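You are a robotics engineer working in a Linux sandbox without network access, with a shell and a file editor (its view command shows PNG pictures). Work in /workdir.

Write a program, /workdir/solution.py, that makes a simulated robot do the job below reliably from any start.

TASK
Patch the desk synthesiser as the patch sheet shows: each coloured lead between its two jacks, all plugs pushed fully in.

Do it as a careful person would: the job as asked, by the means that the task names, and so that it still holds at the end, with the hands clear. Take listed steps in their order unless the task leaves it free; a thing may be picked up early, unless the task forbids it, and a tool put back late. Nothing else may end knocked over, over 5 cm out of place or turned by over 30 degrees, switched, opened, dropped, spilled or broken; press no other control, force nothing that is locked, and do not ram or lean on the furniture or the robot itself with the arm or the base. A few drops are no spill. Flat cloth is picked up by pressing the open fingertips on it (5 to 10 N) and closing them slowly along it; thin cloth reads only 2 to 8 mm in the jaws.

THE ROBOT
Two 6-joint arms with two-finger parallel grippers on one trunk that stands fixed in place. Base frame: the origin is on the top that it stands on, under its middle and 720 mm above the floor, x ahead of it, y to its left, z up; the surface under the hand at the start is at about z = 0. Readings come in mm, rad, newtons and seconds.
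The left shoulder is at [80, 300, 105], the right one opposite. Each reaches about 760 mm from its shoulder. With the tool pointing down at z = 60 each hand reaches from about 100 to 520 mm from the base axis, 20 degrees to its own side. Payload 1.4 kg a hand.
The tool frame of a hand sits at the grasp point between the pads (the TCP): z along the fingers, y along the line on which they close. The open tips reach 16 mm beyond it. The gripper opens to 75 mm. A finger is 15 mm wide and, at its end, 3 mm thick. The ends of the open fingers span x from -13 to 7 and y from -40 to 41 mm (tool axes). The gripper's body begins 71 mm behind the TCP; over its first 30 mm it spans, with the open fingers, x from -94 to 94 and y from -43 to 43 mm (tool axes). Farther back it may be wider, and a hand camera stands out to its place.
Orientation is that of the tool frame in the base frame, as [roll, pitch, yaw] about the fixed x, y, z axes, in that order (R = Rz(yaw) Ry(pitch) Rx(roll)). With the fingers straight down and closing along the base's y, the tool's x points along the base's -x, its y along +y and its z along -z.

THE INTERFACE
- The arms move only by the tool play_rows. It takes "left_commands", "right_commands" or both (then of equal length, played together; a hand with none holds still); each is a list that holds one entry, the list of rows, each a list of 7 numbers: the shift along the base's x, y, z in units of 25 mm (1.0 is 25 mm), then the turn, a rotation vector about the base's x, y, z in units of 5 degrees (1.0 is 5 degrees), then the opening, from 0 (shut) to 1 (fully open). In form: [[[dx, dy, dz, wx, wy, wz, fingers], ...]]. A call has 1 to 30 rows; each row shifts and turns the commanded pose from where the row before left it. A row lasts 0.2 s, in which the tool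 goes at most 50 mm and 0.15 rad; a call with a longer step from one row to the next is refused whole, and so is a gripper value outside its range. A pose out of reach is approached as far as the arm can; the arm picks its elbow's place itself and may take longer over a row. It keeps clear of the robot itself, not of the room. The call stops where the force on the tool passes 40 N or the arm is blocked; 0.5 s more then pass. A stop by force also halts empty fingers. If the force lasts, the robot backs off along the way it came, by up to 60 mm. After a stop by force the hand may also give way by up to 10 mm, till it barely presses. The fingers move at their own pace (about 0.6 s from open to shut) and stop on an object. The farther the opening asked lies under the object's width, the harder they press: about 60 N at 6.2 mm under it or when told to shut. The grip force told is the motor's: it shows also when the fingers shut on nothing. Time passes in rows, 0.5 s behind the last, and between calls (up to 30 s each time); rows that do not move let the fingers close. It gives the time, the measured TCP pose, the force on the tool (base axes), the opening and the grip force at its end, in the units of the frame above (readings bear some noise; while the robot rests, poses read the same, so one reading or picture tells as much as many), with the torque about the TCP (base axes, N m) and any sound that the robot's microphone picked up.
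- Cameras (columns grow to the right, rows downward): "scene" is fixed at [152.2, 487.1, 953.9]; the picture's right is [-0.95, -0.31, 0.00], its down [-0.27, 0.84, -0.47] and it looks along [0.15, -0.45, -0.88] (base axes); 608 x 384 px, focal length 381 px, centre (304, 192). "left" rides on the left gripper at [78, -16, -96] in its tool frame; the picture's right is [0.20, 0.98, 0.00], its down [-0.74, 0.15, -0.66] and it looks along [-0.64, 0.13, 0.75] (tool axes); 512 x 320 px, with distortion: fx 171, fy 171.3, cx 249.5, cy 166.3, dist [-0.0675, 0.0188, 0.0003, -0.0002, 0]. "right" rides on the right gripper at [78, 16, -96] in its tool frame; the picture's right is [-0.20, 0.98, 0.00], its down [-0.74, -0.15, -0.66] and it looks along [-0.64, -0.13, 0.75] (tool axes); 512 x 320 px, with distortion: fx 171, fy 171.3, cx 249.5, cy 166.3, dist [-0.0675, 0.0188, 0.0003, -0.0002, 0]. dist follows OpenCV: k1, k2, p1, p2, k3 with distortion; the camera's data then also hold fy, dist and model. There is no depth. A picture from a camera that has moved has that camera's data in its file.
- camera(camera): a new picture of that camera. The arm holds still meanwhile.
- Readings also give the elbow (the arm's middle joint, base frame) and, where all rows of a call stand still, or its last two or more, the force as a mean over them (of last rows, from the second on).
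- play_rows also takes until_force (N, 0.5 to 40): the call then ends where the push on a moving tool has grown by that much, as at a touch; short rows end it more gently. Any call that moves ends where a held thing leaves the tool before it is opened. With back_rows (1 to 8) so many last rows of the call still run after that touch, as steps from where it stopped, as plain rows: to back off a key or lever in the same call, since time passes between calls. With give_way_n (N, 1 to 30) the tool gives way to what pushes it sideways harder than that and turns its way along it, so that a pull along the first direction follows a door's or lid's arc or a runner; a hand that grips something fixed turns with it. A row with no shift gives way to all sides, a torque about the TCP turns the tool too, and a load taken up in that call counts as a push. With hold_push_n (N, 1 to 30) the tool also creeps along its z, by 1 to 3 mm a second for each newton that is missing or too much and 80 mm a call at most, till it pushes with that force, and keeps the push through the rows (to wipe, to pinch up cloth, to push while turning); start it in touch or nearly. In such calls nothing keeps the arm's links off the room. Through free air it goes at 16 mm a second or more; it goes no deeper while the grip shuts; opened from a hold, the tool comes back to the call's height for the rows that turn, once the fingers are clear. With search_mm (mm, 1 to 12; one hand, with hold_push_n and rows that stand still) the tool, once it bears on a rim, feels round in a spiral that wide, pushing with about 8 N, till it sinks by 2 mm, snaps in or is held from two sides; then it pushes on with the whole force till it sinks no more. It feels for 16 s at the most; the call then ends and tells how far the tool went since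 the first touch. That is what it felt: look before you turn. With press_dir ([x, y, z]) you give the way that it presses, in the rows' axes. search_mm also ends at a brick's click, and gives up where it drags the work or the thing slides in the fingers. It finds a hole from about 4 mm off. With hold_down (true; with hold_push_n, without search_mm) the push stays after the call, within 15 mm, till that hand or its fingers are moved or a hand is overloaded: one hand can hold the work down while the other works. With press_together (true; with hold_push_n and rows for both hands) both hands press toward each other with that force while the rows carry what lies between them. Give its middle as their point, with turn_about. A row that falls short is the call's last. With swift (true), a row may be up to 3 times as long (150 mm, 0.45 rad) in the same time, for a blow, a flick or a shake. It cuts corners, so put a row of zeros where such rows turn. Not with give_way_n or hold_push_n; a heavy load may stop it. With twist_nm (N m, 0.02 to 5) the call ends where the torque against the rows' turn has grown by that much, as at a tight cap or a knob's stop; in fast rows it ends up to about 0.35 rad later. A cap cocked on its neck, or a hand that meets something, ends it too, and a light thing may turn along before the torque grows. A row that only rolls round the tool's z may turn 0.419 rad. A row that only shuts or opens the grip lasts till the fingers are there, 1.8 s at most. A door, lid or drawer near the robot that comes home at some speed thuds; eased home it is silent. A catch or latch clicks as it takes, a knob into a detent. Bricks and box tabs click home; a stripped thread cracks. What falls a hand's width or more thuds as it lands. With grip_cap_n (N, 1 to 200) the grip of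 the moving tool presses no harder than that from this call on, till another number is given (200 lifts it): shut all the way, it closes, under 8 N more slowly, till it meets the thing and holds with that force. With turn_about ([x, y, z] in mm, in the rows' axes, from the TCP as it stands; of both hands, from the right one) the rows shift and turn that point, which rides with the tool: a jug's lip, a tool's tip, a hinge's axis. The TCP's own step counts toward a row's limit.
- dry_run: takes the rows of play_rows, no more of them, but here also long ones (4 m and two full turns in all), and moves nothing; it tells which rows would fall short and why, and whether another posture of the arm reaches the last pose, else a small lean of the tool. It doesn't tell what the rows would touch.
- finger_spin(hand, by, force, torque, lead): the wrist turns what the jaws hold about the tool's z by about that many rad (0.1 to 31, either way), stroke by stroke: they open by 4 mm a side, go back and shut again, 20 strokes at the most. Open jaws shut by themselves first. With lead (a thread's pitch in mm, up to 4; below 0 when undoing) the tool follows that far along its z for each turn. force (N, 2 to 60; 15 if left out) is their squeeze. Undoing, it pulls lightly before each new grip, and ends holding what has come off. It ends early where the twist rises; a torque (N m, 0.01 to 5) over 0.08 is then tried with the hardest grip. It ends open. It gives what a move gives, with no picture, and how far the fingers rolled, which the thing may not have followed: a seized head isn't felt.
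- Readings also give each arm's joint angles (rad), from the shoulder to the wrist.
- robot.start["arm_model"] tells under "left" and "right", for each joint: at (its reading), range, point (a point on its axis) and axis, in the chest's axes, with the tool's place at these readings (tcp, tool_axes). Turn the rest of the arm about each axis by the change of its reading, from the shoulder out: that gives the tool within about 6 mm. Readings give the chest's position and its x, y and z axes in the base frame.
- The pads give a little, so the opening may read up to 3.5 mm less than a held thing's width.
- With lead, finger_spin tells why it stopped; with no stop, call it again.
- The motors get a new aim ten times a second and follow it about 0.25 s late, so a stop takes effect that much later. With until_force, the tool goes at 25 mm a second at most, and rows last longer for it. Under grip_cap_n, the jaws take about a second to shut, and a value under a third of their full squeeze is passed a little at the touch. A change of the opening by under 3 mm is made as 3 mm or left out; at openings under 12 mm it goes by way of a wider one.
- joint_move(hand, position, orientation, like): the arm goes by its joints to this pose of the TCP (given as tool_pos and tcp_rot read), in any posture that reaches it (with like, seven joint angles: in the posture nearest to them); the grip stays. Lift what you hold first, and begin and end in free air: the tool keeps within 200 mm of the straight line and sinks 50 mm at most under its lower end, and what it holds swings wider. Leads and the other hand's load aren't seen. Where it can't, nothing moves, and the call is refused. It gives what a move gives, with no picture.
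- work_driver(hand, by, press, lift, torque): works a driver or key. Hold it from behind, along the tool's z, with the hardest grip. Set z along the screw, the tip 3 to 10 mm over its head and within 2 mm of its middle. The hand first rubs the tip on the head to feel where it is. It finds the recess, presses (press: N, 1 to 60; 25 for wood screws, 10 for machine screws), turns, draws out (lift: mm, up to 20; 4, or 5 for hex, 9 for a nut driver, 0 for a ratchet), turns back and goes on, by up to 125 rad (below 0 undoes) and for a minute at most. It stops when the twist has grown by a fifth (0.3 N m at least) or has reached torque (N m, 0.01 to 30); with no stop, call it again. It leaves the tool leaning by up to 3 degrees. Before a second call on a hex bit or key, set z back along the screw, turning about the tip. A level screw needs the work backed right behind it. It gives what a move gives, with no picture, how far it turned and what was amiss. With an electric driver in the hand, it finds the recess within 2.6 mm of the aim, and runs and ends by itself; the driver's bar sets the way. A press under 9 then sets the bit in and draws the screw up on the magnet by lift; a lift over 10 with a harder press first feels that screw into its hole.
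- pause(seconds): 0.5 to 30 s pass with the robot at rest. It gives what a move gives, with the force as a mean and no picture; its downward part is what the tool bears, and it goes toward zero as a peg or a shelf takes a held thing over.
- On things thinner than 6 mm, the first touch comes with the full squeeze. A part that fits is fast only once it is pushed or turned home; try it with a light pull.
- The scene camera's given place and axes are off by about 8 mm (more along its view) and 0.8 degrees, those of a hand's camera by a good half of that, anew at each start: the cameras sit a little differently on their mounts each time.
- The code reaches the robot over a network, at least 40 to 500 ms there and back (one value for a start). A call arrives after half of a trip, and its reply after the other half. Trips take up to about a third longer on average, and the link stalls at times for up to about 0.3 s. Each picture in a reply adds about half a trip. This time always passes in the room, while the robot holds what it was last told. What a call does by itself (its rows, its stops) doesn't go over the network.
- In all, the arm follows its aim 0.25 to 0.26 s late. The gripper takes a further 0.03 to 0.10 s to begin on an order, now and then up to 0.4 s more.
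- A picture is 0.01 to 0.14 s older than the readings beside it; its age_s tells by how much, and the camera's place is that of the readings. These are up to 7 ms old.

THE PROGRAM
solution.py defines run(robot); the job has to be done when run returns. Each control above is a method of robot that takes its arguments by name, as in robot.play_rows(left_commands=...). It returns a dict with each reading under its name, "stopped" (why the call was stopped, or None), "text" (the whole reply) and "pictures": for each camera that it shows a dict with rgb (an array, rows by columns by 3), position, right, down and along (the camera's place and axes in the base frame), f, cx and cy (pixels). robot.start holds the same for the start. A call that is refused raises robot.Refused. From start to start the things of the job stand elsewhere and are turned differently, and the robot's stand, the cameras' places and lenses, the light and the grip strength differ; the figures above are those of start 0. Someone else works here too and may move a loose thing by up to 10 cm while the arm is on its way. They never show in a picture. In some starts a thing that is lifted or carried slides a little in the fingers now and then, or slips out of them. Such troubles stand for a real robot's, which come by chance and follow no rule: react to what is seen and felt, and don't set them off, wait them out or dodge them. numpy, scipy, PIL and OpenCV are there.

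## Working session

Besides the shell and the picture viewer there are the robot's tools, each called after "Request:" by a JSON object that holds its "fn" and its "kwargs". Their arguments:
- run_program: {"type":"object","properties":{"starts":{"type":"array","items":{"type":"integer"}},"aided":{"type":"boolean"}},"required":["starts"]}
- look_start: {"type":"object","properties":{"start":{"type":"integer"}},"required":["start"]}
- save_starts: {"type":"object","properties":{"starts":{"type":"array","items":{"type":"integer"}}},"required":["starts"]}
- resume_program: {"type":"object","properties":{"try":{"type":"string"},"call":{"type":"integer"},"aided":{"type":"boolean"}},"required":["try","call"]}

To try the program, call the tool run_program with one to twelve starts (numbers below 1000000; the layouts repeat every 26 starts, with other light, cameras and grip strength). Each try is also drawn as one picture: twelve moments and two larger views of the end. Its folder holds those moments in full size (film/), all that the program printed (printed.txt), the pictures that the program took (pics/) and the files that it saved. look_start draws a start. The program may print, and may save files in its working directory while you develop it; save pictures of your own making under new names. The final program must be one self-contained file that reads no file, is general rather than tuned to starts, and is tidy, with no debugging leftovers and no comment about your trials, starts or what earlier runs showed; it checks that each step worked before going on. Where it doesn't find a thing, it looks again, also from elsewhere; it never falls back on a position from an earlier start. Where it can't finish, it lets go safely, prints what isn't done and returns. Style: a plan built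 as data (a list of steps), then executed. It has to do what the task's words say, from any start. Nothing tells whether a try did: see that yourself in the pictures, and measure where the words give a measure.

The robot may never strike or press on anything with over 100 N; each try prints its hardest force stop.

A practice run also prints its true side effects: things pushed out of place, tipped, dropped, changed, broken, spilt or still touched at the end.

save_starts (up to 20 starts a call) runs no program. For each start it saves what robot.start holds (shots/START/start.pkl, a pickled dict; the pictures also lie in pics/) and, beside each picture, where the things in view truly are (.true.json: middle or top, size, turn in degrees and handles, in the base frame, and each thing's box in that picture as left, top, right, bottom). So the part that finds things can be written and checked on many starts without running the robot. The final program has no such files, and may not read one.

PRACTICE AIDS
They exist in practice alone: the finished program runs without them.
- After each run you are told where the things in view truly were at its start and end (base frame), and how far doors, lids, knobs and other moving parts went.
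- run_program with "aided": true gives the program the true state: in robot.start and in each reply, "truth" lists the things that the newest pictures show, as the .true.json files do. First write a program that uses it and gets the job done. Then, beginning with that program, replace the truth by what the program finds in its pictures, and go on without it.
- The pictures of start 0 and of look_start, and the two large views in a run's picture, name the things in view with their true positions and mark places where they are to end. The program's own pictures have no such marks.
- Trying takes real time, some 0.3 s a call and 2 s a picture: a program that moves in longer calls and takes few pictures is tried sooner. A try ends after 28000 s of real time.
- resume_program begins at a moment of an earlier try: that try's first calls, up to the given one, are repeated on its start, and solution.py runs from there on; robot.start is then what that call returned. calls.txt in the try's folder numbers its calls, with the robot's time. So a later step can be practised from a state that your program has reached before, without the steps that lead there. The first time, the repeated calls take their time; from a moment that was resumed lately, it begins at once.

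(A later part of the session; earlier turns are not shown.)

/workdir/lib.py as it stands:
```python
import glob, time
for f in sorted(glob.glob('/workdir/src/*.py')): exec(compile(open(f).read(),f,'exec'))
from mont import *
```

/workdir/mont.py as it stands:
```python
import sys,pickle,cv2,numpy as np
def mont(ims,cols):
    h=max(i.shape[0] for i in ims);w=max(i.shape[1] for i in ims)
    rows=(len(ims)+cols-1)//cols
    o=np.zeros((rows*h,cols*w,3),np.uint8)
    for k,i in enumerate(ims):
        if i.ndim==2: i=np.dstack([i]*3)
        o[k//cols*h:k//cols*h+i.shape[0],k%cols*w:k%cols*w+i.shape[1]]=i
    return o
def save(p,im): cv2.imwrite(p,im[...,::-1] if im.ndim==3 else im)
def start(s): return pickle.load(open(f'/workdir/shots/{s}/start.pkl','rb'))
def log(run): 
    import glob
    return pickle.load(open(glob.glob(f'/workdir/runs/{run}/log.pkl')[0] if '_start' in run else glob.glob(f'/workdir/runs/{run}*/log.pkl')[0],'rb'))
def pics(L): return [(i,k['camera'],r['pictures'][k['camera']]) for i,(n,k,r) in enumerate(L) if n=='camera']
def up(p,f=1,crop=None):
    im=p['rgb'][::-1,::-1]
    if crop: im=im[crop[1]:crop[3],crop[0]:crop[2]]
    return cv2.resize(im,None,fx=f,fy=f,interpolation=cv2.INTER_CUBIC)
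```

```bash
cd /workdir; cat exp/devlog.py exp/brief.py exp/multi.py exp/tr.py exp/oor.py; python3 exp/brief.py 021 | cut -c1-200 | head -150
```

```text
import pickle as _pickle, time as _time, traceback as _tb
class _Log:
    def __init__(s,robot):
        s._r=robot; s.start=robot.start; s.Refused=robot.Refused; s.log=[('start',{},robot.start)]
    def __getattr__(s,name):
        def f(**k):
            r=getattr(s._r,name)(**k); s.log.append((name,k,r)); return r
        return f
_LOG=None
_OUT=[]
def dbg(*a): _OUT.append(' '.join(str(y) for y in ['[%d]'%(len(_LOG.log)-1)]+[np.round(x,2) if isinstance(x,(np.ndarray,float,np.floating)) else x for x in a]))
_print=print
def print(*a):
    dbg('PRINT',*a); _print(*a)
def note(kind,**k): _LOG.log[-1][2].setdefault('notes',[]).append((kind,k))
_run=run
def run(robot):
    global _LOG
    np.set_printoptions(linewidth=200,suppress=True)
    _LOG=_Log(robot); t=_time.time()
    try: _run(_LOG)
    except Exception: _tb.print_exc(file=__import__('sys').stdout)
    finally:
        open('dbg.txt','w').write('\n'.join(_OUT)+'\n'); _pickle.dump(_LOG.log,open('log.pkl','wb')); print('calls',len(_LOG.log),'real %.0f s'%(_time.time()-t),'cpu %.0f'%_time.process_time())
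import sys,re,glob
# per run: only steps that were not plain
for d in sorted(sum([glob.glob(f'/workdir/runs/{a}*') for a in sys.argv[1:]],[])):
    print('==',d.split('/')[-1])
    steps=[]
    for l in open(d+'/dbg.txt'):
        m=re.match(r'\[(\d+)\] (\w+) ?(.*)',l)
        if not m: continue
        i,w,rest=int(m[1]),m[2],m[3]
        if w=='STEP': steps.append([i,rest,[]]); continue
        n=[float(x) for x in re.findall(r'-?\d+\.?\d*',rest)]
        e=steps[-1][2] if steps else []
        if w=='take': e.append('%d:take%s(%d,%d,%d)c%.1f>%s'%(i,'L' if 'left' in rest else 'R',*n[:3],n[-2] if 'None' not in rest else n[-1],rest.split()[-1]))
        if w=='drag': e.append('%d:DRAG%s(%d,%d,%d)>(%d,%d,%d)'%(i,'L' if 'left' in rest else 'R',*n[:3],*n[-4:-1]))
        if w=='lay': e.append('LAY')
        if w=='hoist': e.append('HOIST')
        if w=='stuck': e.append('miss' if n[0]<5 else 'half')
        if w=='gripped': e.append('GRIP')
        if w=='PRINT' and 'calls' not in rest: e.append('%d!%s!'%(i,rest.split(': ',1)[-1][:48].strip()))
    order=''
    for (i,name,e),nx in zip(steps,steps[1:]+[[10**4]]):
        if 'lead into' in name: order+=name[0]
        if 'lead into' in name and (len([x for x in e if x not in('miss','half')])>1 or nx[0]-i>40) or any('!' in x and 'patched' not in x for x in e): print('  ',i,name[:1]+name[name.find('into')+4:][:20],' '.join(e)[:420])
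    print('   order',order)
import sys; sys.path.insert(0,'/workdir')
from lib import *
# multi.py zoom crop run:i,i run:i
f=float(sys.argv[1]); crop={'all':None,'mid':(136,60,376,260),'tip':(196,90,316,210),'wide':(76,60,436,320)}[sys.argv[2]]
ims=[]
for a in sys.argv[3:]:
    run,idx=a.split(':'); L=log(run)
    for i in map(int,idx.split(',')):
        while L[i][0]!='camera': i-=1
        n,k,r=L[i]
        im=np.ascontiguousarray(up(r['pictures'][k['camera']],f,crop)); im=(255*(im/255.)**0.7).astype(np.uint8)
        cv2.putText(im,'%s:%d'%(run.split('start')[-1],i),(4,14),0,0.5,(255,255,0),1); ims.append(im)
save('tmp/a.png',mont(ims,max(1,min(len(ims),1540//ims[0].shape[1]))))
import sys; sys.path.insert(0,'/workdir')
from lib import *
L=log(sys.argv[1]); cols=sys.argv[2].split(',')
for i in range(int(sys.argv[3]),int(sys.argv[4])+1):
    n,k,r=L[i]
    side=k.get('camera') or list(k)[0].split('_')[0]
    print(i,n[:3],r.get(side+'_wrist_force'),r.get('heard') or '',*[(t['name'][0],*t['centre'],t['yaw'],t.get('tilt')) for t in r.get('truth') or [] if ('plug' in t['name'] or 'synth' in t['name']) and t['name'].split()[0] in cols])
import sys; sys.path.insert(0,'/workdir')
from lib import *
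L=log(sys.argv[1])
for i in map(int,sys.argv[2:]):
    n,k,r=L[i]
    print(i,n,[ (kk,np.round(np.array(v)[0].sum(0),2),len(v[0])) for kk,v in k.items() if 'comm' in kk])
    print('   ',r['text'][:900].replace('\n',' | '))
== 021_start28
   223 o ENVELOPE OUT 225:takeR(448,-418,-39)c-0.4>9 GRIP
   258 g AMPLIFIER IN 258:takeR(335,-345,0)c2.8>10 269:takeR(338,-306,-4)c7.9>10 274:DRAGR(290,-243,-30)>(236,-239,-21) 286:takeR(240,-243,-48)c3.9>10
   order bbyyrroogg
== 021_start31
   66 y SEQUENCER GATE 68:takeR(319,-286,-40)c0.1>1 miss miss miss
   148 b FILTER IN 150:takeL(414,297,16)c-0.3>5 miss miss miss
   239 r SEQUENCER PITCH 239:takeL(443,351,34)c-0.3>0 244:takeL(417,383,28)c-0.2>0 250:takeL(376,303,47)c-0.2>0
   295 o AMPLIFIER LEVEL 295:takeR(565,-354,1)c-0.2>11 300:takeR(568,-394,2)c-0.2>11 306:takeR(385,-296,-39)c0.2>11
   328 o ENVELOPE OUT 334:takeR(271,-247,-36)c-0.1>9 miss miss miss miss miss LAY 399:takeR(273,-217,-16)c-0.2>9
   order yybbggrroo
== 021_start33
   94 r SEQUENCER PITCH 94:takeL(322,443,-1)c2.6>4 GRIP half GRIP
   162 r OSCILLATOR PITCH 172:DRAGL(243,379,19)>(249,419,-1) 184:takeL(239,446,37)c-0.4>2
   order yyrrbbggoo
== 021_start34
   147 g AMPLIFIER IN 147:takeR(493,-298,-22)c0.3>10 miss miss miss miss miss LAY 211:takeR(295,6,72)c0.9>10 miss miss miss miss miss LAY 273:takeR(357,-155,-12)c-0.2>10
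   294 g FILTER OUT 300:takeR(561,-266,-23)c1.1>7 310!the right arm fell short of [348. -61. 105.]!
   310 g FILTER OUT 314:takeR(323,-116,-175)c5.9>None 323!the right arm fell short of [ 260. -238.  105.]!
   323 g FILTER OUT 330:takeR(290,-206,104)c0.8>7 372:takeR(289,-206,104)c3.3>7 416:takeR(289,-206,104)c5.4>7
   484 r SEQUENCER PITCH 484:takeL(497,360,1)c-0.3>0 half GRIP
   522 r OSCILLATOR PITCH 524:takeL(401,364,29)c-0.1>2 miss miss miss miss miss LAY 582:takeL(302,209,25)c-0.1>2
   order yybbggggoorr
== 021_start36
   79 b FILTER IN 81:takeL(333,393,35)c0.5>5 99!the left arm was stopped: stopped in row 18 (lef!
   99 b FILTER IN GRIP 118!the fingers found no plug in FILTER IN!
   118 b FILTER IN 121:takeL(315,131,-37)c0.3>5 132!the left arm fell short of [301. 136.  40.]!
   166 y SEQUENCER GATE 170:DRAGR(358,-256,-55)>(289,-252,-33) 184:DRAGR(279,-273,-55)>(235,-246,-48) 198:DRAGR(221,-255,-70)>(175,-242,-59) 210:takeL(153,-248,-95)c3.8>1 215!the left arm was stopped:
   215 y SEQUENCER GATE 216:takeL(152,-252,-95)c5.1>1 217!the left arm was stopped: left hand out of reach!
   217 y SEQUENCER GATE 223:DRAGL(152,-248,-95)>(110,-245,-77) 232!the left arm was stopped: left hand out of reach!
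   232 r SEQUENCER PITCH 234:takeL(541,464,20)c-0.4>0 252!the left arm was stopped: stopped in row 27 (lef!
   252 r SEQUENCER PITCH 262:takeL(469,480,25)c-0.4>0 273!the left arm fell short of [368. 298.  40.]!
   273 r SEQUENCER PITCH 288:takeL(384,281,-47)c0.6>0 293:DRAGL(377,264,-39)>(324,274,-31) 305:takeL(334,263,-41)c0.3>0 316!the left arm fell short of [371. 299.  40.]!
   316 r OSCILLATOR PITCH 318!the left arm fell short of [389. 293.  25.]!
   318 r OSCILLATOR PITCH 328:DRAGL(386,296,-11)>(332,304,-8) 340:takeL(383,277,-31)c3.8>2
   414 g AMPLIFIER IN 414:takeR(368,-226,-32)c2.9>10 416:takeR(338,-255,-31)c4.8>10 448!no green plug was found!
   448 g AMPLIFIER IN 478!no green plug was found!
   478 g AMPLIFIER IN 508!no green plug was found!
   508 g FILTER OUT 538!no green plug was found!
   538 g FILTER OUT 568!no green plug was found!
   568 g FILTER OUT 598!no green plug was found!
   609 r SEQUENCER PITCH 634:takeL(349,244,-11)c3.9>0 657:takeL(349,243,-11)c6.0>0 678!the left arm was stopped: stopped in row 18 (lef!
   678 r SEQUENCER PITCH 690:DRAGL(396,290,33)>(324,244,33) 698!the left arm fell short of [284. 216.  28.]!
   698 r SEQUENCER PITCH 710:DRAGL(389,269,30)>(316,226,30) 722!the left arm fell short of [258. 187.  30.]!
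   722 y SEQUENCER GATE 739!the left arm fell short of [235. 292. 140.]!
   739 y SEQUENCER GATE 765!no yellow plug was found!
   765 y SEQUENCER GATE 769:takeL(102,-241,-104)c6.5>1 772!the left arm was stopped: left hand out of reach!
   772 b FILTER IN 774:takeL(315,108,-50)c0.5>5 miss miss miss
   820 g FILTER OUT 827:takeL(127,-239,-79)c0.6>7 831:takeL(126,-271,-72)c3.0>7 832!the left arm was stopped: left hand out of reach!
   832 g FILTER OUT 833!the left arm was stopped: left hand out of reach!
   833 g FILTER OUT 834!the left arm was stopped: left hand out of reach!
   834 g AMPLIFIER IN 835!the left arm was stopped: left hand out of reach!
   835 g AMPLIFIER IN 836!the left arm was stopped: left hand out of reach!
   836 g AMPLIFIER IN 836:takeL(127,-239,-79)c3.1>10 837!the left arm was stopped: left hand out of reach!
   848 r SEQUENCER PITCH 861:DRAGL(374,282,50)>(374,337,3) 869!the left arm fell short of [303. 333.  25.]!
   869 r SEQUENCER PITCH 881:DRAGL(380,309,46)>(342,353,-20) 893:takeL(374,317,22)c3.8>0
   914 g AMPLIFIER IN 914:takeL(127,-239,-79)c5.1>10 916:takeL(126,-271,-72)c5.4>10 918!the left arm was stopped: left hand out of reach!
   918 g AMPLIFIER IN 919!the green plug didn't go into AMPLIFIER IN!
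   919 g AMPLIFIER IN 919!the green plug didn't go into AMPLIFIER IN!
   922 car the right hand 922!green lead into AMPLIFIER IN; green lead into FI!
   order bbbbyyyyrrrrrooggggggrrryyybggggggrrggg
== 021_start38
   160 g AMPLIFIER IN 160:takeR(513,-341,15)c-0.0>10 GRIP
   order bbyyggoorr
== 021_start44
   210 g FILTER OUT 212:takeR(366,-387,-25)c-0.4>7 GRIP
   246 o AMPLIFIER LEVEL 246:takeR(317,-545,-21)c0.3>11 GRIP
   279 o ENVELOPE OUT 281:takeR(301,-461,-53)c-0.5>9 half GRIP
   order yybbrrggoo
== 021_start46
   169 y SEQUENCER GATE 171:takeR(414,-292,-7)c-0.1>1 half GRIP
   order bbrryyoogg
== 021_start48
   182 r SEQUENCER PITCH 182:takeL(372,354,-10)c-0.3>0 187:takeL(373,391,2)c-0.3>0 195:DRAGL(304,327,49)>(255,305,44) 207:takeL(253,320,57)c0.5>0
   order bbyyggrroo
== 021_start49
   193 r SEQUENCER PITCH 193:takeL(539,194,-4)c-0.1>0 198:takeL(540,234,-3)c-0.2>0 204:takeL(341,155,43)c0.7>0 miss miss miss miss miss LAY 263:takeL(355,210,49)c0.5>0
   284 r OSCILLATOR PITCH 288:DRAGR(369,126,25)>(318,124,11) 305:takeL(363,123,22)c4.0>2 miss
   335 o AMPLIFIER LEVEL 335:takeR(510,-513,2)c-0.5>11 half GRIP
   419 r SEQUENCER PITCH 435:DRAGL(281,19,5)>(247,56,-7) 459:DRAGL(313,21,-28)>(268,53,-33) 463!the red cord doesn't lie as thought!
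   463 r SEQUENCER PITCH 471:takeL(313,21,-28)c4.4>0 478:DRAGL(286,19,-12)>(327,118,-50) 490:takeL(347,108,-40)c-0.1>0
   order bbyyggrroorr
== 021_start50
   77 y SEQUENCER GATE 79:takeR(344,-245,-35)c3.6>1 85!the fingers closed to 3.0 mm, not on the yellow!
   85 y SEQUENCER GATE 106:takeR(372,-254,-39)c1.1>1 miss
   138 b OSCILLATOR RAMP 138:takeL(465,336,-4)c-0.3>3 GRIP
   208 g AMPLIFIER IN 208:takeR(455,-285,-11)c-0.3>10 213:takeR(446,-324,-10)c-0.2>10 221:DRAGL(315,-55,-66)>(271,-25,-58) 235!the left arm fell short of [248.  13.  28.]!
   235 g AMPLIFIER IN 246:DRAGL(344,95,-69)>(300,207,-68) 256!the left arm fell short of [269. 271.  28.]!
   283 g FILTER OUT 287:DRAGL(328,145,-32)>(280,172,-32) 301:DRAGR(324,189,-5)>(287,156,26) 319:DRAGL(314,180,11)>(286,143,34) 331:takeL(307,159,8)c4.9>7
   352 r SEQUENCER PITCH 352:takeL(549,354,29)c1.5>0 HOIST
   376 r OSCILLATOR PITCH 380:DRAGL(571,311,41)>(515,399,26) 394:takeL(510,399,62)c1.3>2
   order yyybbggggrrooy
== 021_start51
   100 b OSCILLATOR RAMP 100:takeL(459,242,16)c-0.2>3 121!the left arm was stopped: stopped in row 18 (lef!
   121 b OSCILLATOR RAMP 124!the left arm fell short of [329.  47. 105.]!
   154 b FILTER IN 176:DRAGR(334,35,-14)>(291,11,-13) 186!the right arm fell short of [256.  26.  25.]!
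   186 b FILTER IN 204:DRAGL(334,34,-11)>(299,133,-46) 212!the left arm fell short of [242. 198.  25.]!
   212 b FILTER IN 218:DRAGL(332,24,-20)>(290,19,-14) 230:takeR(286,-3,-21)c-0.0>5 miss miss miss miss
   312 r OSCILLATOR PITCH 314:takeL(459,331,20)c-0.3>2 LAY 336:takeL(293,110,-41)c4.5>2 LAY 362:takeL(308,86,-37)c0.1>2
   444 g AMPLIFIER IN 444:takeR(511,-416,21)c-0.4>10 446:takeR(527,-454,21)c-0.4>10 452:takeR(323,-373,-36)c0.2>10 half
   478 g FILTER OUT 480:takeR(311,-271,-16)c3.3>7 485:DRAGR(302,-264,-16)>(250,-248,-18) 497:takeR(268,-257,-45)c-0.3>7
   order yybbbbbbrroogg
```

```bash
cd /workdir; sed -n '/^\[79\]/,/^\[13[3-9]\]/p' runs/021_start36/dbg.txt | cut -c1-220; python3 exp/oor.py 021_start36 96 97 98 99 100 101; python3 exp/tr.py 021_start36 blue,desk 81 102 | cut -c1-260
```

```text
[79] seating 3 [ 0.3  -0.22] 0.95
[79] STEP blue lead into FILTER IN
[81] left sees b0.94/0.08+0(333,393,35)
[81] take blue [333.54 393.2 ] 35.16 left (False, 28, 0, 0, 28.0) 0.45 5
[83] left sees b0.92/0.02+0(331,390,34)
[86] touch -0.19 [-1.6 -1.2  8.4]
[86] down [ 1.35 -0.63 -0.16] -0.19
[92] hold [-2.61  0.86] 0.72 10.7
[93] aimed -9 [0. 0.] [-11.47   0.96  -3.42]
[94] aimed -6 [0. 0.] [-9.27  0.78 -0.89]
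[95] aimed -3 [0. 0.] [-8.59  1.51 -1.07]
[96] aimed 0.5 [0. 0.] [-8.22  1.58 -0.96]
[97] aimed 1.5 [0. 0.] [-8.01  1.71 -1.05]
[98] aimed 1.5 [0. 0.] [-7.74  1.87 -1.08]
[99] PRINT blue lead into FILTER IN: the left arm was stopped: stopped in row 18 (left hand): the arm was blocked; the commanded pose is now the measured one
[99] STEP blue lead into FILTER IN
[103] seating 5 [34.73 -4.01] 0.41
[105] seating 5 [34.44  0.68] 0.4
[107] seating 5 [-9.34  3.66] -0.11
[115] gripped 0.0 [-3.23 -0.   12.04] [-2.24  0.   12.82]
[116] press [8. 0.] [ 7.94  0.39 -0.  ] [-0.5  0.1  0.6] 
[118] PRINT blue lead into FILTER IN: the fingers found no plug in FILTER IN
[118] STEP blue lead into FILTER IN
[121] left sees b0.94/0.00+0(315,131,-37)
[121] take blue [315.9  131.32] -37.27 left (False, 28, 12, 0, 28.0) 0.32 5
[123] left sees b0.95/0.00+0(315,131,-36)
[126] touch 0.12 [-1.9  1.3  8.5]
[126] down [0.23 1.05 0.09] 0.12
[132] PRINT blue lead into FILTER IN: the left arm fell short of [301. 136.  40.]
[132] STEP yellow lead into ENVELOPE GATE
[134] take yellow [ 487.47 -187.76] 30.2 right (False, 28, 0, 0, 28.0) -0.19 8
96 play_rows [('left_commands', array([ 0.34, -0.12,  0.03, -0.14, -0.19,  0.05,  0.  ]), 4)]
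    clock: 226.3 | left_tool_pos: [313.4, 133.3, 42.6] | left_tcp_rot: [3.131, 0.482, 2.939] | left_wrist_force: [-6.6, 2.0, 2.9] | left_mean force: [-7.26, 2.37, 3.3] | left_moment: [-0.02, -0.13, 0.03] | left_opening: 10.7 | left_grip_force: 56.1 | left_joint angles: [0.641, -0.066, 0.0, 2.248, 0.524, 1.778, 0.394] | left_elbow: [62.2, 299.0, 367.9] | right_tool_pos: [169.8, -552.2, 301.3] | right_tcp_rot: [-3.116, 0.636, 1.876] | right_wrist_force: [0.4, 0.0, -0.3] | right_mean force: [-0.07, 0.18, 0.09] | right_moment: [-0.01, -0.04, 0.01] | right_opening: 74.9 | right_grip_force: 0.1 | right_joint angles: [-1.11, -0.183, 0.0, 1.325, 1.374, 1.688, 0.126] | right_elbow: [47.0, -274.9, 365.0] | left joints allow a turn about the tool's z of: [2.618, -1.745] | chest position: [0.0, -0.0, 105.0] | chest axes: [[1.0, 0.0, 0.0], [0.0, 1.0, 0.0], [0.0, 0.0, 1.0]]
97 play_rows [('left_commands', array([ 0.36, -0.13,  0.03, -0.15, -0.29,  0.09,  0.  ]), 4)]
    clock: 227.9 | left_tool_pos: [313.7, 133.5, 42.6] | left_tcp_rot: [3.133, 0.478, 2.937] | left_wrist_force: [-10.6, 2.5, 6.3] | left_mean force: [-10.83, 3.31, 7.06] | left_moment: [0.01, -0.26, 0.04] | left_opening: 10.7 | left_grip_force: 55.7 | left_joint angles: [0.637, -0.065, 0.0, 2.243, 0.527, 1.773, 0.391] | left_elbow: [61.9, 298.1, 368.1] | right_tool_pos: [169.8, -552.2, 301.3] | right_tcp_rot: [-3.116, 0.636, 1.876] | right_wrist_force: [-0.8, 0.0, 0.2] | right_mean force: [-0.23, -0.05, -0.12] | right_moment: [-0.05, -0.02, -0.01] | right_opening: 74.9 | right_grip_force: 0.1 | right_joint angles: [-1.11, -0.183, 0.0, 1.325, 1.374, 1.688, 0.126] | right_elbow: [47.0, -274.9, 365.0] | left joints allow a turn about the tool's z of: [2.618, -1.745] | chest position: [0.0, -0.0, 105.0] | chest axes: [[1.0, 0.0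, 0.0001], [0.0, 1.0, 0.0], [-0.0001, 0.0, 1.0]]
98 play_rows [('left_commands', array([ 0.35, -0.13,  0.05, -0.13, -0.34,  0.12,  0.  ]), 4)]
    clock: 229.5 | left_tool_pos: [314.0, 133.5, 42.6] | left_tcp_rot: [3.133, 0.476, 2.941] | left_wrist_force: [-10.5, 3.1, 8.4] | left_mean force: [-12.41, 4.28, 8.49] | left_moment: [-0.12, -0.24, 0.01] | left_opening: 10.7 | left_grip_force: 56.1 | left_joint angles: [0.635, -0.061, 0.0, 2.241, 0.529, 1.773, 0.393] | left_elbow: [63.1, 298.0, 369.1] | right_tool_pos: [169.8, -552.2, 301.3] | right_tcp_rot: [-3.116, 0.636, 1.876] | right_wrist_force: [0.4, 0.7, 0.2] | right_mean force: [0.06, 0.07, -0.18] | right_moment: [-0.01, 0.0, -0.02] | right_opening: 74.9 | right_grip_force: 0.1 | right_joint angles: [-1.11, -0.183, 0.0, 1.325, 1.374, 1.688, 0.126] | right_elbow: [47.0, -274.9, 365.0] | left joints allow a turn about the tool's z of: [2.618, -1.745] | chest position: [0.0, -0.0, 105.0] | chest axes: [[1.0, 0.0, 0.0001], [0.0, 1.0, 0.0], [-0.0001, 0.0, 1.0]]
99 play_rows [('left_commands', array([ 2.77, -0.86,  1.81, -1.24, -2.97,  0.59,  0.  ]), 26)]
    clock: 234.0 | left_tool_pos: [311.9, 136.8, 28.7] | left_tcp_rot: [3.112, 0.397, 2.915] | left_wrist_force: [-0.7, -0.3, 0.7] | left_moment: [-0.03, 0.09, -0.03] | left_opening: 10.8 | left_grip_force: 55.7 | left_joint angles: [0.62, 0.01, 0.0, 2.211, 0.562, 1.745, 0.367] | left_elbow: [78.9, 287.0, 369.0] | right_tool_pos: [169.9, -552.3, 301.3] | right_tcp_rot: [-3.116, 0.636, 1.876] | right_wrist_force: [0.2, 0.4, -0.9] | right_moment: [0.0, 0.0, 0.0] | right_opening: 74.9 | right_grip_force: 0.1 | right_joint angles: [-1.11, -0.183, 0.0, 1.325, 1.374, 1.688, 0.126] | right_elbow: [48.1, -275.0, 365.0] | left joints allow a turn about the tool's z of: [2.618, -1.745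] | chest position: [0.0, -0.0, 105.0] | chest axes: [[1.0, 0.0, 0.0], [0.0, 1.0, 0.0], [0.0, 0.0, 1.0]] | stops so far: 1 | stopped in row 18 (left hand): the arm was blocked; the commanded pose is now the measured one
100 play_rows [('left_commands', array([0.  , 0.  , 0.  , 0.  , 0.  , 0.  , 0.64]), 2)]
    clock: 235.4 | left_tool_pos: [321.1, 132.5, 31.1] | left_tcp_rot: [3.122, 0.436, 2.923] | left_wrist_force: [0.4, -0.1, 0.2] | left_mean force: [-0.53, -0.19, 0.07] | left_moment: [-0.03, 0.07, -0.01] | left_opening: 23.8 | left_grip_force: 0.0 | left_joint angles: [0.618, 0.01, 0.0, 2.211, 0.52, 1.752, 0.365] | left_elbow: [78.9, 287.0, 369.0] | right_tool_pos: [169.9, -552.3, 301.3] | right_tcp_rot: [-3.116, 0.636, 1.876] | right_wrist_force: [-0.7, -0.4, -0.4] | right_mean force: [-0.04, 0.78, -1.11] | right_moment: [0.03, 0.01, 0.01] | right_opening: 74.9 | right_grip_force: 0.0 | right_joint angles: [-1.11, -0.183, 0.0, 1.325, 1.374, 1.688, 0.126] | right_elbow: [46.9, -275.2, 365.0] | left joints allow a turn about the tool's z of: [2.618, -1.745] | chest position: [0.0, -0.0, 105.0] | chest axes: [[1.0, 0.0, 0.0], [0.0, 1.0, 0.0], [0.0, 0.0, 1.0]] | stops so far: 1
101 play_rows [('left_commands', array([ 0.39, -0.13,  3.2 , -0.2 , -0.42,  0.05,  1.6 ]), 5)]
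    clock: 237.2 | left_tool_pos: [336.5, 129.2, 108.9] | left_tcp_rot: [3.124, 0.485, 2.934] | left_wrist_force: [-0.2, -0.1, -0.9] | left_mean force: [-0.8, 0.9, -1.53] | left_moment: [0.02, 0.0, -0.02] | left_opening: 23.8 | left_grip_force: 0.1 | left_joint angles: [0.609, -0.049, 0.0, 1.96, 0.784, 1.77, 0.36] | left_elbow: [66.0, 296.0, 369.0] | right_tool_pos: [169.9, -552.3, 301.4] | right_tcp_rot: [-3.116, 0.636, 1.876] | right_wrist_force: [-0.5, 0.8, -0.7] | right_mean force: [-0.44, 0.15, -0.63] | right_moment: [0.0, -0.01, 0.0] | right_opening: 74.9 | right_grip_force: 0.1 | right_joint angles: [-1.11, -0.183, 0.0, 1.325, 1.374, 1.688, 0.126] | right_elbow: [46.9, -275.2, 365.0] | left joints allow a turn about the tool's z of: [2.618, -1.745] | chest position: [0.0, -0.0, 105.0] | chest axes: [[1.0, 0.0, 0.0], [0.0, 1.0, 0.0], [0.0, 0.0, 1.0]] | stops so far: 1
81 cam None  ('b', 341.0, 393.0, 6.0, -55.0, 90)
82 pla [0.6, -0.3, 1.3]  ('b', 341.0, 393.0, 6.0, -55.0, 90)
83 cam None  ('b', 341.0, 393.0, 6.0, -55.0, 90)
84 pla [0.7, 1.0, 0.2]  ('b', 341.0, 393.0, 6.0, -55.0, 90) ('d', 409.0, 102.0, 36.0, -100.0, 0)
85 pla [-0.5, -0.5, 0.7]  ('b', 341.0, 393.0, 6.0, -55.0, 90) ('d', 409.0, 102.0, 36.0, -100.0, 0)
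86 pla [-1.6, -1.2, 8.4]  ('b', 341.0, 393.0, 6.0, -55.0, 90) ('d', 409.0, 102.0, 36.0, -100.0, 0)
87 pla [-2.5, -0.6, 7.4]  ('b', 341.0, 393.0, 7.0, -56.0, 90)
88 pla [0.1, 0.9, -1.3]  ('b', 341.0, 386.0, 47.0, -56.0, 90) ('d', 409.0, 102.0, 36.0, -100.0, 0)
89 pla [0.6, 0.6, -1.4]  ('b', 316.0, 136.0, 93.0, -100.0, 90) ('d', 409.0, 102.0, 36.0, -100.0, 0)
90 cam None  ('b', 316.0, 136.0, 93.0, -100.0, 90) ('b', 346.0, 194.0, 30.0, -100.0, 90) ('d', 409.0, 102.0, 36.0, -100.0, 0)
91 pla [0.9, 0.4, 1.1]  ('b', 315.0, 135.0, 31.0, -100.0, 90) ('b', 346.0, 194.0, 30.0, -100.0, 90) ('d', 409.0, 102.0, 36.0, -100.0, 0)
92 cam None  ('b', 315.0, 135.0, 31.0, -100.0, 90) ('b', 346.0, 194.0, 30.0, -100.0, 90) ('d', 409.0, 102.0, 36.0, -100.0, 0)
93 pla [-0.8, 0.3, -0.1]  ('b', 319.0, 134.0, 26.0, -100.0, 90) ('b', 346.0, 194.0, 30.0, -100.0, 90) ('d', 409.0, 102.0, 36.0, -100.0, 0)
94 pla [-1.9, 0.7, -0.6]  ('b', 321.0, 133.0, 29.0, -100.0, 89) ('b', 346.0, 194.0, 30.0, -100.0, 90) ('d', 409.0, 102.0, 36.0, -100.0, 0)
95 pla [-5.1, 1.4, 0.9]  ('b', 321.0, 133.0, 29.0, -100.0, 89) ('b', 346.0, 194.0, 30.0, -100.0, 90) ('d', 409.0, 102.0, 36.0, -100.0, 0)
96 pla [-6.6, 2.0, 2.9]  ('b', 321.0, 133.0, 29.0, -101.0, 89) ('b', 346.0, 194.0, 30.0, -100.0, 90) ('d', 409.0, 102.0, 36.0, -100.0, 0)
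97 pla [-10.6, 2.5, 6.3]  ('b', 321.0, 134.0, 30.0, -101.0, 88) ('b', 346.0, 194.0, 30.0, -100.0, 90) ('d', 409.0, 102.0, 36.0, -100.0, 0)
98 pla [-10.5, 3.1, 8.4]  ('b', 321.0, 134.0, 30.0, -101.0, 88) ('b', 346.0, 194.0, 30.0, -100.0, 90) ('d', 409.0, 102.0, 36.0, -100.0, 0)
99 pla [-0.7, -0.3, 0.7]  ('b', 317.0, 138.0, 18.0, -105.0, 111) ('b', 346.0, 194.0, 30.0, -100.0, 90) ('d', 409.0, 102.0, 36.0, -100.0, 0)
100 pla [0.4, -0.1, 0.2]  ('b', 320.0, 132.0, 6.0, -126.0, 90) ('b', 346.0, 194.0, 30.0, -100.0, 90) ('d', 409.0, 102.0, 36.0, -100.0, 0)
101 pla [-0.2, -0.1, -0.9]  ('b', 320.0, 132.0, 6.0, -126.0, 90) ('b', 346.0, 194.0, 30.0, -100.0, 90) ('d', 409.0, 102.0, 36.0, -100.0, 0)
102 pla [0.1, -0.7, 0.2]  ('b', 320.0, 132.0, 6.0, -126.0, 90) ('b', 346.0, 194.0, 30.0, -100.0, 90) ('d', 409.0, 102.0, 36.0, -100.0, 0)
```

```bash
cd /workdir; sed -n '/^\[100\]/,/^\[15[4-9]\]/p' runs/021_start51/dbg.txt | cut -c1-220; python3 exp/oor.py 021_start51 118 119 120 121 122 123 124; python3 exp/tr.py 021_start51 blue,desk 100 126 | cut -c1-260; cat lib.py
```

```text
[100] seating 1 [ 0.73 -0.49] 0.96
[100] STEP blue lead into OSCILLATOR RAMP
[100] take blue [459.87 242.7 ] 16.97 left (False, 28, 0, 0, 28.0) -0.24 3
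[105] left sees b0.95/0.00+0(459,244,17) b0.94/0.00+0(446,283,18)
[108] touch 0.12 [0.8 0.1 5.5]
[108] down [ 0.44 -1.41  0.14] 0.12
[114] hold [-2.33  0.16] 0.75 10.4
[115] aimed -9 [0. 0.] [-12.2    0.87  -2.94]
[116] aimed -6 [0. 0.] [-10.96   0.7   -2.86]
[117] aimed -3 [0. 0.] [-10.56   0.09  -3.38]
[118] aimed 0.5 [0. 0.] [-9.89  0.07 -3.22]
[119] aimed 1.5 [0. 0.] [-9.44 -0.1  -4.23]
[120] aimed 1.5 [0. 0.] [-8.99 -0.3  -4.12]
[121] PRINT blue lead into OSCILLATOR RAMP: the left arm was stopped: stopped in row 18 (left hand): the arm was blocked; the commanded pose is now the measured one
[121] STEP blue lead into OSCILLATOR RAMP
[124] PRINT blue lead into OSCILLATOR RAMP: the left arm fell short of [329.  47. 105.]
[124] STEP blue lead into OSCILLATOR RAMP
[126] seating 3 [ 7.93 -0.22] -0.53
[128] seating 3 [40.29 -2.91] 0.36
[130] seating 3 [ 6.28 -3.19] -0.43
[132] left sees b0.95/0.00+0(389,262,29) b0.66/2.84+0(350,543,0)
[132] take blue [389.85 262.32] 29.75 left (False, 28, 0, 0, 28.0) -0.26 3
[134] left sees b0.94/0.00+0(389,263,30)
[137] touch -0.18 [-2.4  0.4  7.8]
[137] down [-0.79  0.04 -0.07] -0.18
[143] hold [-0.56 -0.04] 0.83 10.7
[144] aimed -9 [0. 0.] [-10.61   0.4   -0.76]
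[145] aimed -6 [0. 0.] [-5.7   0.15 -0.25]
[146] aimed -3 [0. 0.] [-4.43 -0.07 -0.54]
[147] aimed 0.5 [0. 0.] [-1.17  0.58 -1.06]
[148] aimed 1.5 [0. 0.] [-1.    0.47 -1.04]
[149] press [15 16] [13.55 -0.32  0.78] [-8.6  1.8  1. ] snap
[150] press [15.55 13.  ] [13.52 -0.23  0.58] [-10.4   1.7   2.4] 
[151] press [10.82  0.  ] [11.27 -0.52 -0.11] [0.3 0.1 1.4] 
[154] seating 3 [ 0.33 -0.28] 0.92
118 play_rows [('left_commands', array([ 0.42, -0.09,  0.09, -0.08, -0.37,  0.13,  0.  ]), 4)]
    clock: 249.6 | left_tool_pos: [325.4, 56.4, 34.5] | left_tcp_rot: [3.112, 0.381, 2.941] | left_wrist_force: [-5.8, 3.0, 1.2] | left_mean force: [-6.86, 2.36, 1.01] | left_moment: [-0.02, 0.02, 0.08] | left_opening: 10.4 | left_grip_force: 60.0 | left_joint angles: [0.785, 0.25, 0.0, 1.904, 0.681, 1.801, 0.555] | left_elbow: [120.2, 240.0, 361.1] | right_tool_pos: [160.5, -549.3, 311.9] | right_tcp_rot: [-3.112, 0.639, 1.928] | right_wrist_force: [0.2, -0.3, -0.9] | right_mean force: [-0.07, 0.34, -0.95] | right_moment: [-0.02, 0.01, 0.0] | right_opening: 23.7 | right_grip_force: 0.1 | right_joint angles: [-1.155, -0.183, 0.0, 1.274, 1.414, 1.634, 0.047] | right_elbow: [49.2, -274.0, 365.2] | left joints allow a turn about the tool's z of: [2.793, -1.396] | chest position: [0.2, 0.0, 104.9] | chest axes: [[1.0, 0.0, 0.0], [0.0, 1.0, 0.0], [0.0, 0.0, 1.0]]
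119 play_rows [('left_commands', array([ 0.43, -0.09,  0.09, -0.16, -0.47,  0.13,  0.  ]), 4)]
    clock: 251.1 | left_tool_pos: [325.8, 56.3, 33.4] | left_tcp_rot: [3.114, 0.382, 2.936] | left_wrist_force: [-6.6, 0.4, 1.6] | left_mean force: [-6.36, -0.43, 2.48] | left_moment: [0.02, 0.0, 0.01] | left_opening: 10.4 | left_grip_force: 59.7 | left_joint angles: [0.784, 0.25, 0.0, 1.909, 0.672, 1.799, 0.548] | left_elbow: [120.2, 240.0, 361.1] | right_tool_pos: [160.4, -549.4, 311.9] | right_tcp_rot: [-3.112, 0.639, 1.928] | right_wrist_force: [0.3, 0.0, -0.4] | right_mean force: [-0.3, 0.29, -1.19] | right_moment: [0.0, -0.02, 0.02] | right_opening: 23.7 | right_grip_force: 0.0 | right_joint angles: [-1.155, -0.183, 0.0, 1.274, 1.414, 1.635, 0.047] | right_elbow: [49.2, -274.0, 365.2] | left joints allow a turn about the tool's z of: [2.618, -1.396] | chest position: [0.2, 0.0, 104.9] | chest axes: [[1.0, 0.0, 0.0], [0.0, 1.0, 0.0], [0.0, 0.0, 1.0]]
120 play_rows [('left_commands', array([ 0.41, -0.07,  0.15, -0.14, -0.47,  0.19,  0.  ]), 4)]
    clock: 252.6 | left_tool_pos: [326.2, 56.0, 33.5] | left_tcp_rot: [3.116, 0.382, 2.938] | left_wrist_force: [-10.2, 0.9, 1.8] | left_mean force: [-9.94, 2.15, 1.73] | left_moment: [-0.03, -0.01, 0.0] | left_opening: 10.4 | left_grip_force: 59.4 | left_joint angles: [0.784, 0.251, 0.0, 1.909, 0.67, 1.799, 0.548] | left_elbow: [120.9, 240.3, 361.0] | right_tool_pos: [160.4, -549.4, 311.9] | right_tcp_rot: [-3.112, 0.639, 1.928] | right_wrist_force: [-0.4, 0.4, -0.3] | right_mean force: [-0.13, 0.65, -0.88] | right_moment: [-0.01, 0.0, 0.02] | right_opening: 23.7 | right_grip_force: 0.1 | right_joint angles: [-1.155, -0.183, 0.0, 1.274, 1.414, 1.635, 0.047] | right_elbow: [49.2, -274.0, 365.2] | left joints allow a turn about the tool's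 z of: [2.618, -1.396] | chest position: [0.2, 0.0, 104.9] | chest axes: [[1.0, 0.0, 0.0], [0.0, 1.0, 0.0], [0.0, 0.0, 1.0]]
121 play_rows [('left_commands', array([ 2.76, -0.69,  1.65, -1.29, -2.89,  0.92,  0.  ]), 25)]
    clock: 256.8 | left_tool_pos: [312.1, 65.3, 30.0] | left_tcp_rot: [3.108, 0.279, 2.904] | left_wrist_force: [-1.0, 1.1, 0.5] | left_moment: [0.0, 0.04, -0.02] | left_opening: 10.4 | left_grip_force: 60.0 | left_joint angles: [0.768, 0.271, 0.0, 1.887, 0.759, 1.74, 0.517] | left_elbow: [125.1, 236.9, 359.0] | right_tool_pos: [161.1, -549.3, 311.9] | right_tcp_rot: [-3.114, 0.639, 1.928] | right_wrist_force: [0.7, 0.4, -0.5] | right_moment: [-0.03, 0.02, 0.0] | right_opening: 23.7 | right_grip_force: 0.2 | right_joint angles: [-1.155, -0.183, 0.0, 1.274, 1.414, 1.634, 0.045] | right_elbow: [49.2, -274.0, 365.2] | left joints allow a turn about the tool's z of: [2.618, -1.571] | chest position: [0.3, 0.0, 104.9] | chest axes: [[1.0, 0.0, 0.0], [0.0, 1.0, 0.0], [0.0, 0.0, 1.0]] | stops so far: 1 | stopped in row 18 (left hand): the arm was blocked; the commanded pose is now the measured one
122 play_rows [('left_commands', array([0.  , 0.  , 0.  , 0.  , 0.  , 0.  , 0.64]), 2)]
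    clock: 258.0 | left_tool_pos: [326.8, 55.7, 33.3] | left_tcp_rot: [3.126, 0.349, 2.918] | left_wrist_force: [-0.7, 0.0, 0.5] | left_mean force: [-1.11, 0.74, -0.31] | left_moment: [-0.01, 0.06, -0.02] | left_opening: 24.4 | left_grip_force: 0.1 | left_joint angles: [0.77, 0.271, 0.0, 1.88, 0.698, 1.763, 0.52] | left_elbow: [125.1, 236.9, 359.0] | right_tool_pos: [161.0, -549.3, 311.9] | right_tcp_rot: [-3.114, 0.639, 1.928] | right_wrist_force: [0.3, 0.0, -0.1] | right_mean force: [0.05, -0.09, 0.1] | right_moment: [0.01, 0.01, 0.02] | right_opening: 23.7 | right_grip_force: 0.0 | right_joint angles: [-1.155, -0.183, 0.0, 1.274, 1.414, 1.634, 0.047] | right_elbow: [49.2, -274.0, 365.2] | left joints allow a turn about the tool's z of: [2.618, -1.571] | chest position: [0.2, 0.0, 104.9] | chest axes: [[1.0, 0.0, 0.0], [0.0, 1.0, 0.0], [0.0, 0.0, 1.0]] | stops so far: 1
123 play_rows [('left_commands', array([ 0.63, -0.37,  2.91, -0.38, -0.74,  0.1 ,  1.6 ]), 5)]
    clock: 259.7 | left_tool_pos: [347.3, 43.4, 102.6] | left_tcp_rot: [-3.133, 0.435, 2.946] | left_wrist_force: [0.1, 0.5, -2.4] | left_mean force: [-1.08, 1.16, -1.63] | left_moment: [-0.01, -0.01, -0.01] | left_opening: 24.4 | left_grip_force: 0.0 | left_joint angles: [0.768, 0.23, 0.0, 1.665, 0.869, 1.794, 0.529] | left_elbow: [118.0, 244.0, 362.0] | right_tool_pos: [161.0, -549.3, 311.9] | right_tcp_rot: [-3.114, 0.639, 1.928] | right_wrist_force: [-0.1, -0.2, 0.5] | right_mean force: [0.24, -0.1, -0.14] | right_moment: [-0.04, 0.01, 0.01] | right_opening: 23.7 | right_grip_force: 0.1 | right_joint angles: [-1.155, -0.183, 0.0, 1.274, 1.414, 1.634, 0.047] | right_elbow: [49.2, -274.0, 365.2] | left joints allow a turn about the tool's z of: [2.618, -1.571] | chest position: [0.2, 0.0, 104.9] | chest axes: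 [[1.0, 0.0, 0.0], [0.0, 1.0, 0.0], [0.0, 0.0, 1.0]] | stops so far: 1
124 play_rows [('left_commands', array([ 0.78, -0.51, -0.01, -0.45, -0.91,  0.21,  1.6 ]), 5)]
    clock: 261.4 | left_tool_pos: [367.3, 30.9, 108.4] | left_tcp_rot: [-3.099, 0.529, 2.981] | left_wrist_force: [0.1, 0.3, 0.1] | left_mean force: [-0.79, 0.52, 0.21] | left_moment: [-0.02, 0.03, 0.0] | left_opening: 24.4 | left_grip_force: 0.0 | left_joint angles: [0.77, 0.236, 0.0, 1.662, 0.775, 1.829, 0.538] | left_elbow: [117.9, 242.9, 362.1] | right_tool_pos: [160.9, -549.3, 311.9] | right_tcp_rot: [-3.112, 0.639, 1.928] | right_wrist_force: [0.2, 0.4, 0.8] | right_mean force: [-0.02, -0.08, 0.06] | right_moment: [-0.01, -0.02, 0.0] | right_opening: 23.7 | right_grip_force: 0.0 | right_joint angles: [-1.155, -0.183, 0.0, 1.274, 1.414, 1.634, 0.047] | right_elbow: [49.2, -274.0, 365.2] | left joints allow a turn about the tool's z of: [2.618, -1.571] | chest position: [0.2, 0.0, 104.9] | chest axes: [[1.0, 0.0, 0.0], [0.0, 1.0, 0.0], [0.0, 0.0, 1.0]] | stops so far: 1
100 cam None  ('b', 443.0, 281.0, 6.0, -72.0, 90) ('b', 455.0, 243.0, 6.0, -72.0, 90) ('d', 408.0, -52.0, 36.0, -101.0, 0)
101 pla [-0.9, -0.4, -1.8]  ('b', 443.0, 281.0, 6.0, -72.0, 90) ('b', 455.0, 243.0, 6.0, -72.0, 90) ('d', 408.0, -52.0, 36.0, -101.0, 0)
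102 pla [0.3, 1.4, -1.7]  ('b', 443.0, 281.0, 6.0, -72.0, 90) ('b', 455.0, 243.0, 6.0, -72.0, 90)
103 pla [0.3, 0.7, 0.5]  ('b', 443.0, 281.0, 6.0, -72.0, 90) ('b', 455.0, 243.0, 6.0, -72.0, 90)
104 pla [0.8, 0.8, -0.3]  ('b', 443.0, 281.0, 6.0, -72.0, 90) ('b', 455.0, 243.0, 6.0, -72.0, 90)
105 cam None  ('b', 443.0, 281.0, 6.0, -72.0, 90) ('b', 455.0, 243.0, 6.0, -72.0, 90)
106 pla [0.4, 0.0, -0.1]  ('b', 443.0, 281.0, 6.0, -72.0, 90) ('b', 455.0, 243.0, 6.0, -72.0, 90)
107 pla [-0.2, 0.4, 2.2]  ('b', 443.0, 281.0, 6.0, -72.0, 90) ('b', 455.0, 243.0, 6.0, -72.0, 90)
108 pla [0.8, 0.1, 5.5]  ('b', 443.0, 281.0, 6.0, -72.0, 90) ('b', 455.0, 243.0, 6.0, -72.0, 90)
109 pla [-1.3, -0.9, 3.4]  ('b', 443.0, 281.0, 6.0, -72.0, 90) ('b', 457.0, 241.0, 6.0, -72.0, 91)
110 pla [0.2, 0.6, -0.9]  ('b', 443.0, 281.0, 6.0, -72.0, 90) ('b', 451.0, 242.0, 48.0, -72.0, 90)
111 pla [-1.0, 0.4, -1.4]  ('b', 386.0, 264.0, 6.0, -62.0, 90) ('b', 327.0, 46.0, 95.0, -101.0, 90) ('d', 408.0, -52.0, 36.0, -101.0, 0)
112 cam None  ('b', 386.0, 264.0, 6.0, -62.0, 90) ('b', 327.0, 46.0, 95.0, -101.0, 90) ('d', 408.0, -52.0, 36.0, -101.0, 0)
113 pla [0.9, 0.7, 0.7]  ('b', 386.0, 261.0, 6.0, -60.0, 90) ('b', 327.0, 45.0, 33.0, -101.0, 90) ('d', 408.0, -52.0, 36.0, -101.0, 0)
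114 cam None  ('b', 386.0, 261.0, 6.0, -60.0, 90) ('b', 327.0, 45.0, 32.0, -101.0, 90) ('d', 408.0, -52.0, 36.0, -101.0, 0)
115 pla [-1.6, 1.2, -1.0]  ('b', 386.0, 261.0, 6.0, -60.0, 90) ('b', 330.0, 44.0, 26.0, -101.0, 90) ('d', 408.0, -52.0, 36.0, -101.0, 0)
116 pla [-1.8, 0.7, -0.1]  ('b', 386.0, 261.0, 6.0, -60.0, 90) ('b', 331.0, 44.0, 26.0, -101.0, 89) ('d', 408.0, -52.0, 36.0, -101.0, 0)
117 pla [-3.8, 1.4, 0.7]  ('b', 386.0, 261.0, 6.0, -60.0, 90) ('b', 331.0, 43.0, 25.0, -102.0, 88) ('d', 408.0, -52.0, 36.0, -101.0, 0)
118 pla [-5.8, 3.0, 1.2]  ('b', 386.0, 261.0, 6.0, -60.0, 90) ('b', 331.0, 44.0, 25.0, -102.0, 87) ('d', 408.0, -52.0, 36.0, -101.0, 0)
119 pla [-6.6, 0.4, 1.6]  ('b', 386.0, 261.0, 6.0, -60.0, 90) ('b', 331.0, 44.0, 24.0, -102.0, 87) ('d', 408.0, -52.0, 36.0, -101.0, 0)
120 pla [-10.2, 0.9, 1.8]  ('b', 386.0, 261.0, 6.0, -60.0, 90) ('b', 331.0, 44.0, 24.0, -102.0, 87) ('d', 408.0, -52.0, 36.0, -101.0, 0)
121 pla [-1.0, 1.1, 0.5]  ('b', 386.0, 261.0, 6.0, -60.0, 90) ('b', 316.0, 53.0, 19.0, -104.0, 82) ('d', 408.0, -52.0, 36.0, -101.0, 0)
122 pla [-0.7, 0.0, 0.5]  ('b', 386.0, 261.0, 6.0, -60.0, 90) ('b', 325.0, 36.0, 7.0, -127.0, 82) ('d', 408.0, -52.0, 36.0, -101.0, 0)
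123 pla [0.1, 0.5, -2.4]  ('b', 386.0, 261.0, 6.0, -60.0, 90) ('b', 325.0, 36.0, 7.0, -127.0, 82) ('d', 408.0, -52.0, 36.0, -101.0, 0)
124 pla [0.1, 0.3, 0.1]  ('b', 386.0, 261.0, 6.0, -60.0, 90) ('b', 325.0, 36.0, 7.0, -127.0, 82) ('d', 408.0, -52.0, 36.0, -101.0, 0)
125 pla [0.3, -1.0, -0.4]  ('b', 386.0, 261.0, 6.0, -60.0, 90) ('b', 325.0, 36.0, 7.0, -127.0, 82) ('d', 408.0, -52.0, 36.0, -101.0, 0)
126 cam None  ('b', 386.0, 261.0, 6.0, -60.0, 90) ('b', 325.0, 36.0, 7.0, -127.0, 82) ('d', 408.0, -52.0, 36.0, -101.0, 0)
import glob, time
for f in sorted(glob.glob('/workdir/src/*.py')): exec(compile(open(f).read(),f,'exec'))
from mont import *
```

```bash
cd /workdir; cat exp/stats.py; ls exp; python3 exp/multi.py 4 tip 021_start36:92 021_start51:114,143 021_start34:156,220 021_start49:213
```

```text
import sys,re,glob; sys.path.insert(0,'/workdir')
from lib import *
for d in sorted(glob.glob(f'/workdir/runs/{sys.argv[1]}*')):
    run=d.split('/')[-1]; L=log(run); out=[]; syn=None
    lim=int(sys.argv[2]) if len(sys.argv)>2 else 10**6
    def synth(i):
        s=[t for t in L[i][2].get('truth') or [] if 'synth' in t['name']]
        return np.array([*s[0]['centre'][:2],s[0]['yaw']*3.5]) if s else None
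    for line in open(d+'/dbg.txt'):
        m=re.match(r'\[(\d+)\] (\w+)(.*)',line)
        if not m: continue
        i,w,rest=int(m[1]),m[2],m[3]
        if i>lim: break
        nums=[float(x) for x in re.findall(r'-?\d+\.?\d*',rest)]
        if w=='take': out.append('\n  %d %s%s%s:'%(i,rest.split()[0][0],rest.split()[-1],'L' if 'left' in rest else 'R'))
        if w=='hold': out.append('h(%.1f,%.1f,%.2f)'%tuple(nums[:3]))
        if w=='press' and nums[1]>0:
            a,b=synth(i-1),synth(i); mv=0 if a is None or b is None else np.linalg.norm(a-b)
            out.append('%s%.0fN'%('SNAP' if 'snap' in rest else 'p',-nums[5])+('(slid%.0f)'%mv if mv>1.5 else ''))
        if w=='stuck': out.append('[%.1f,%.1f,%.1f]'%tuple(nums[:3]))
        if w=='lay': out.append('LAY(%d)'%nums[2])
        if w=='hoist': out.append('HOIST')
        if w=='gripped': out.append('GRIP')
        if w=='seating' and not(-2<nums[1]<2.5 and nums[3]>.78): out.append('s%d(%.1f,%.2f)'%(nums[0],nums[1],nums[3]))
        if w=='PRINT' and 'calls' not in rest: out.append('!'+rest.split(': ',1)[-1][:46].strip()+'!')
    text=' '.join(out).split('\n')
    plain=[t for t in text if re.fullmatch(r'\s*\d+ \w+: h\([^)]*\) (p\d+N \[[^\]]*\] )?SNAP\d+N\s*',t)]
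    print(run,'plain',len(plain),'of which first poke',sum('[' not in t for t in plain)); print('\n'.join(t[:330] for t in text if t not in plain and t.strip()))
blocked.py
body.py
brief.py
cal1.py
cal2.py
cal3.py
col.py
cordt.py
dead.py
deep.py
det.py
devlog.py
downs.py
dragt.py
drift.py
dry.py
dry2.py
ev.py
ev1.py
evshow.py
final.py
fing.py
first.sh
fitpanel.py
foc.py
fric.py
gather.py
head.py
hist.py
holds.py
holds2.py
hov.py
hyst.py
jacks.py
keys.py
kin.py
layouts.py
lead.py
leans.py
mkset.py
mount1.py
multi.py
off2.py
offline.py
oor.py
ov.py
ovl.py
plates.py
plugdim.py
pokes.py
pokes2.py
ps.py
push.py
reach.py
reg1.py
replay.py
rows.py
sh1.py
sh2.py
show.py
side.py
stats.py
stiff.py
stuck.py
sub.py
tr.py
track.py
```

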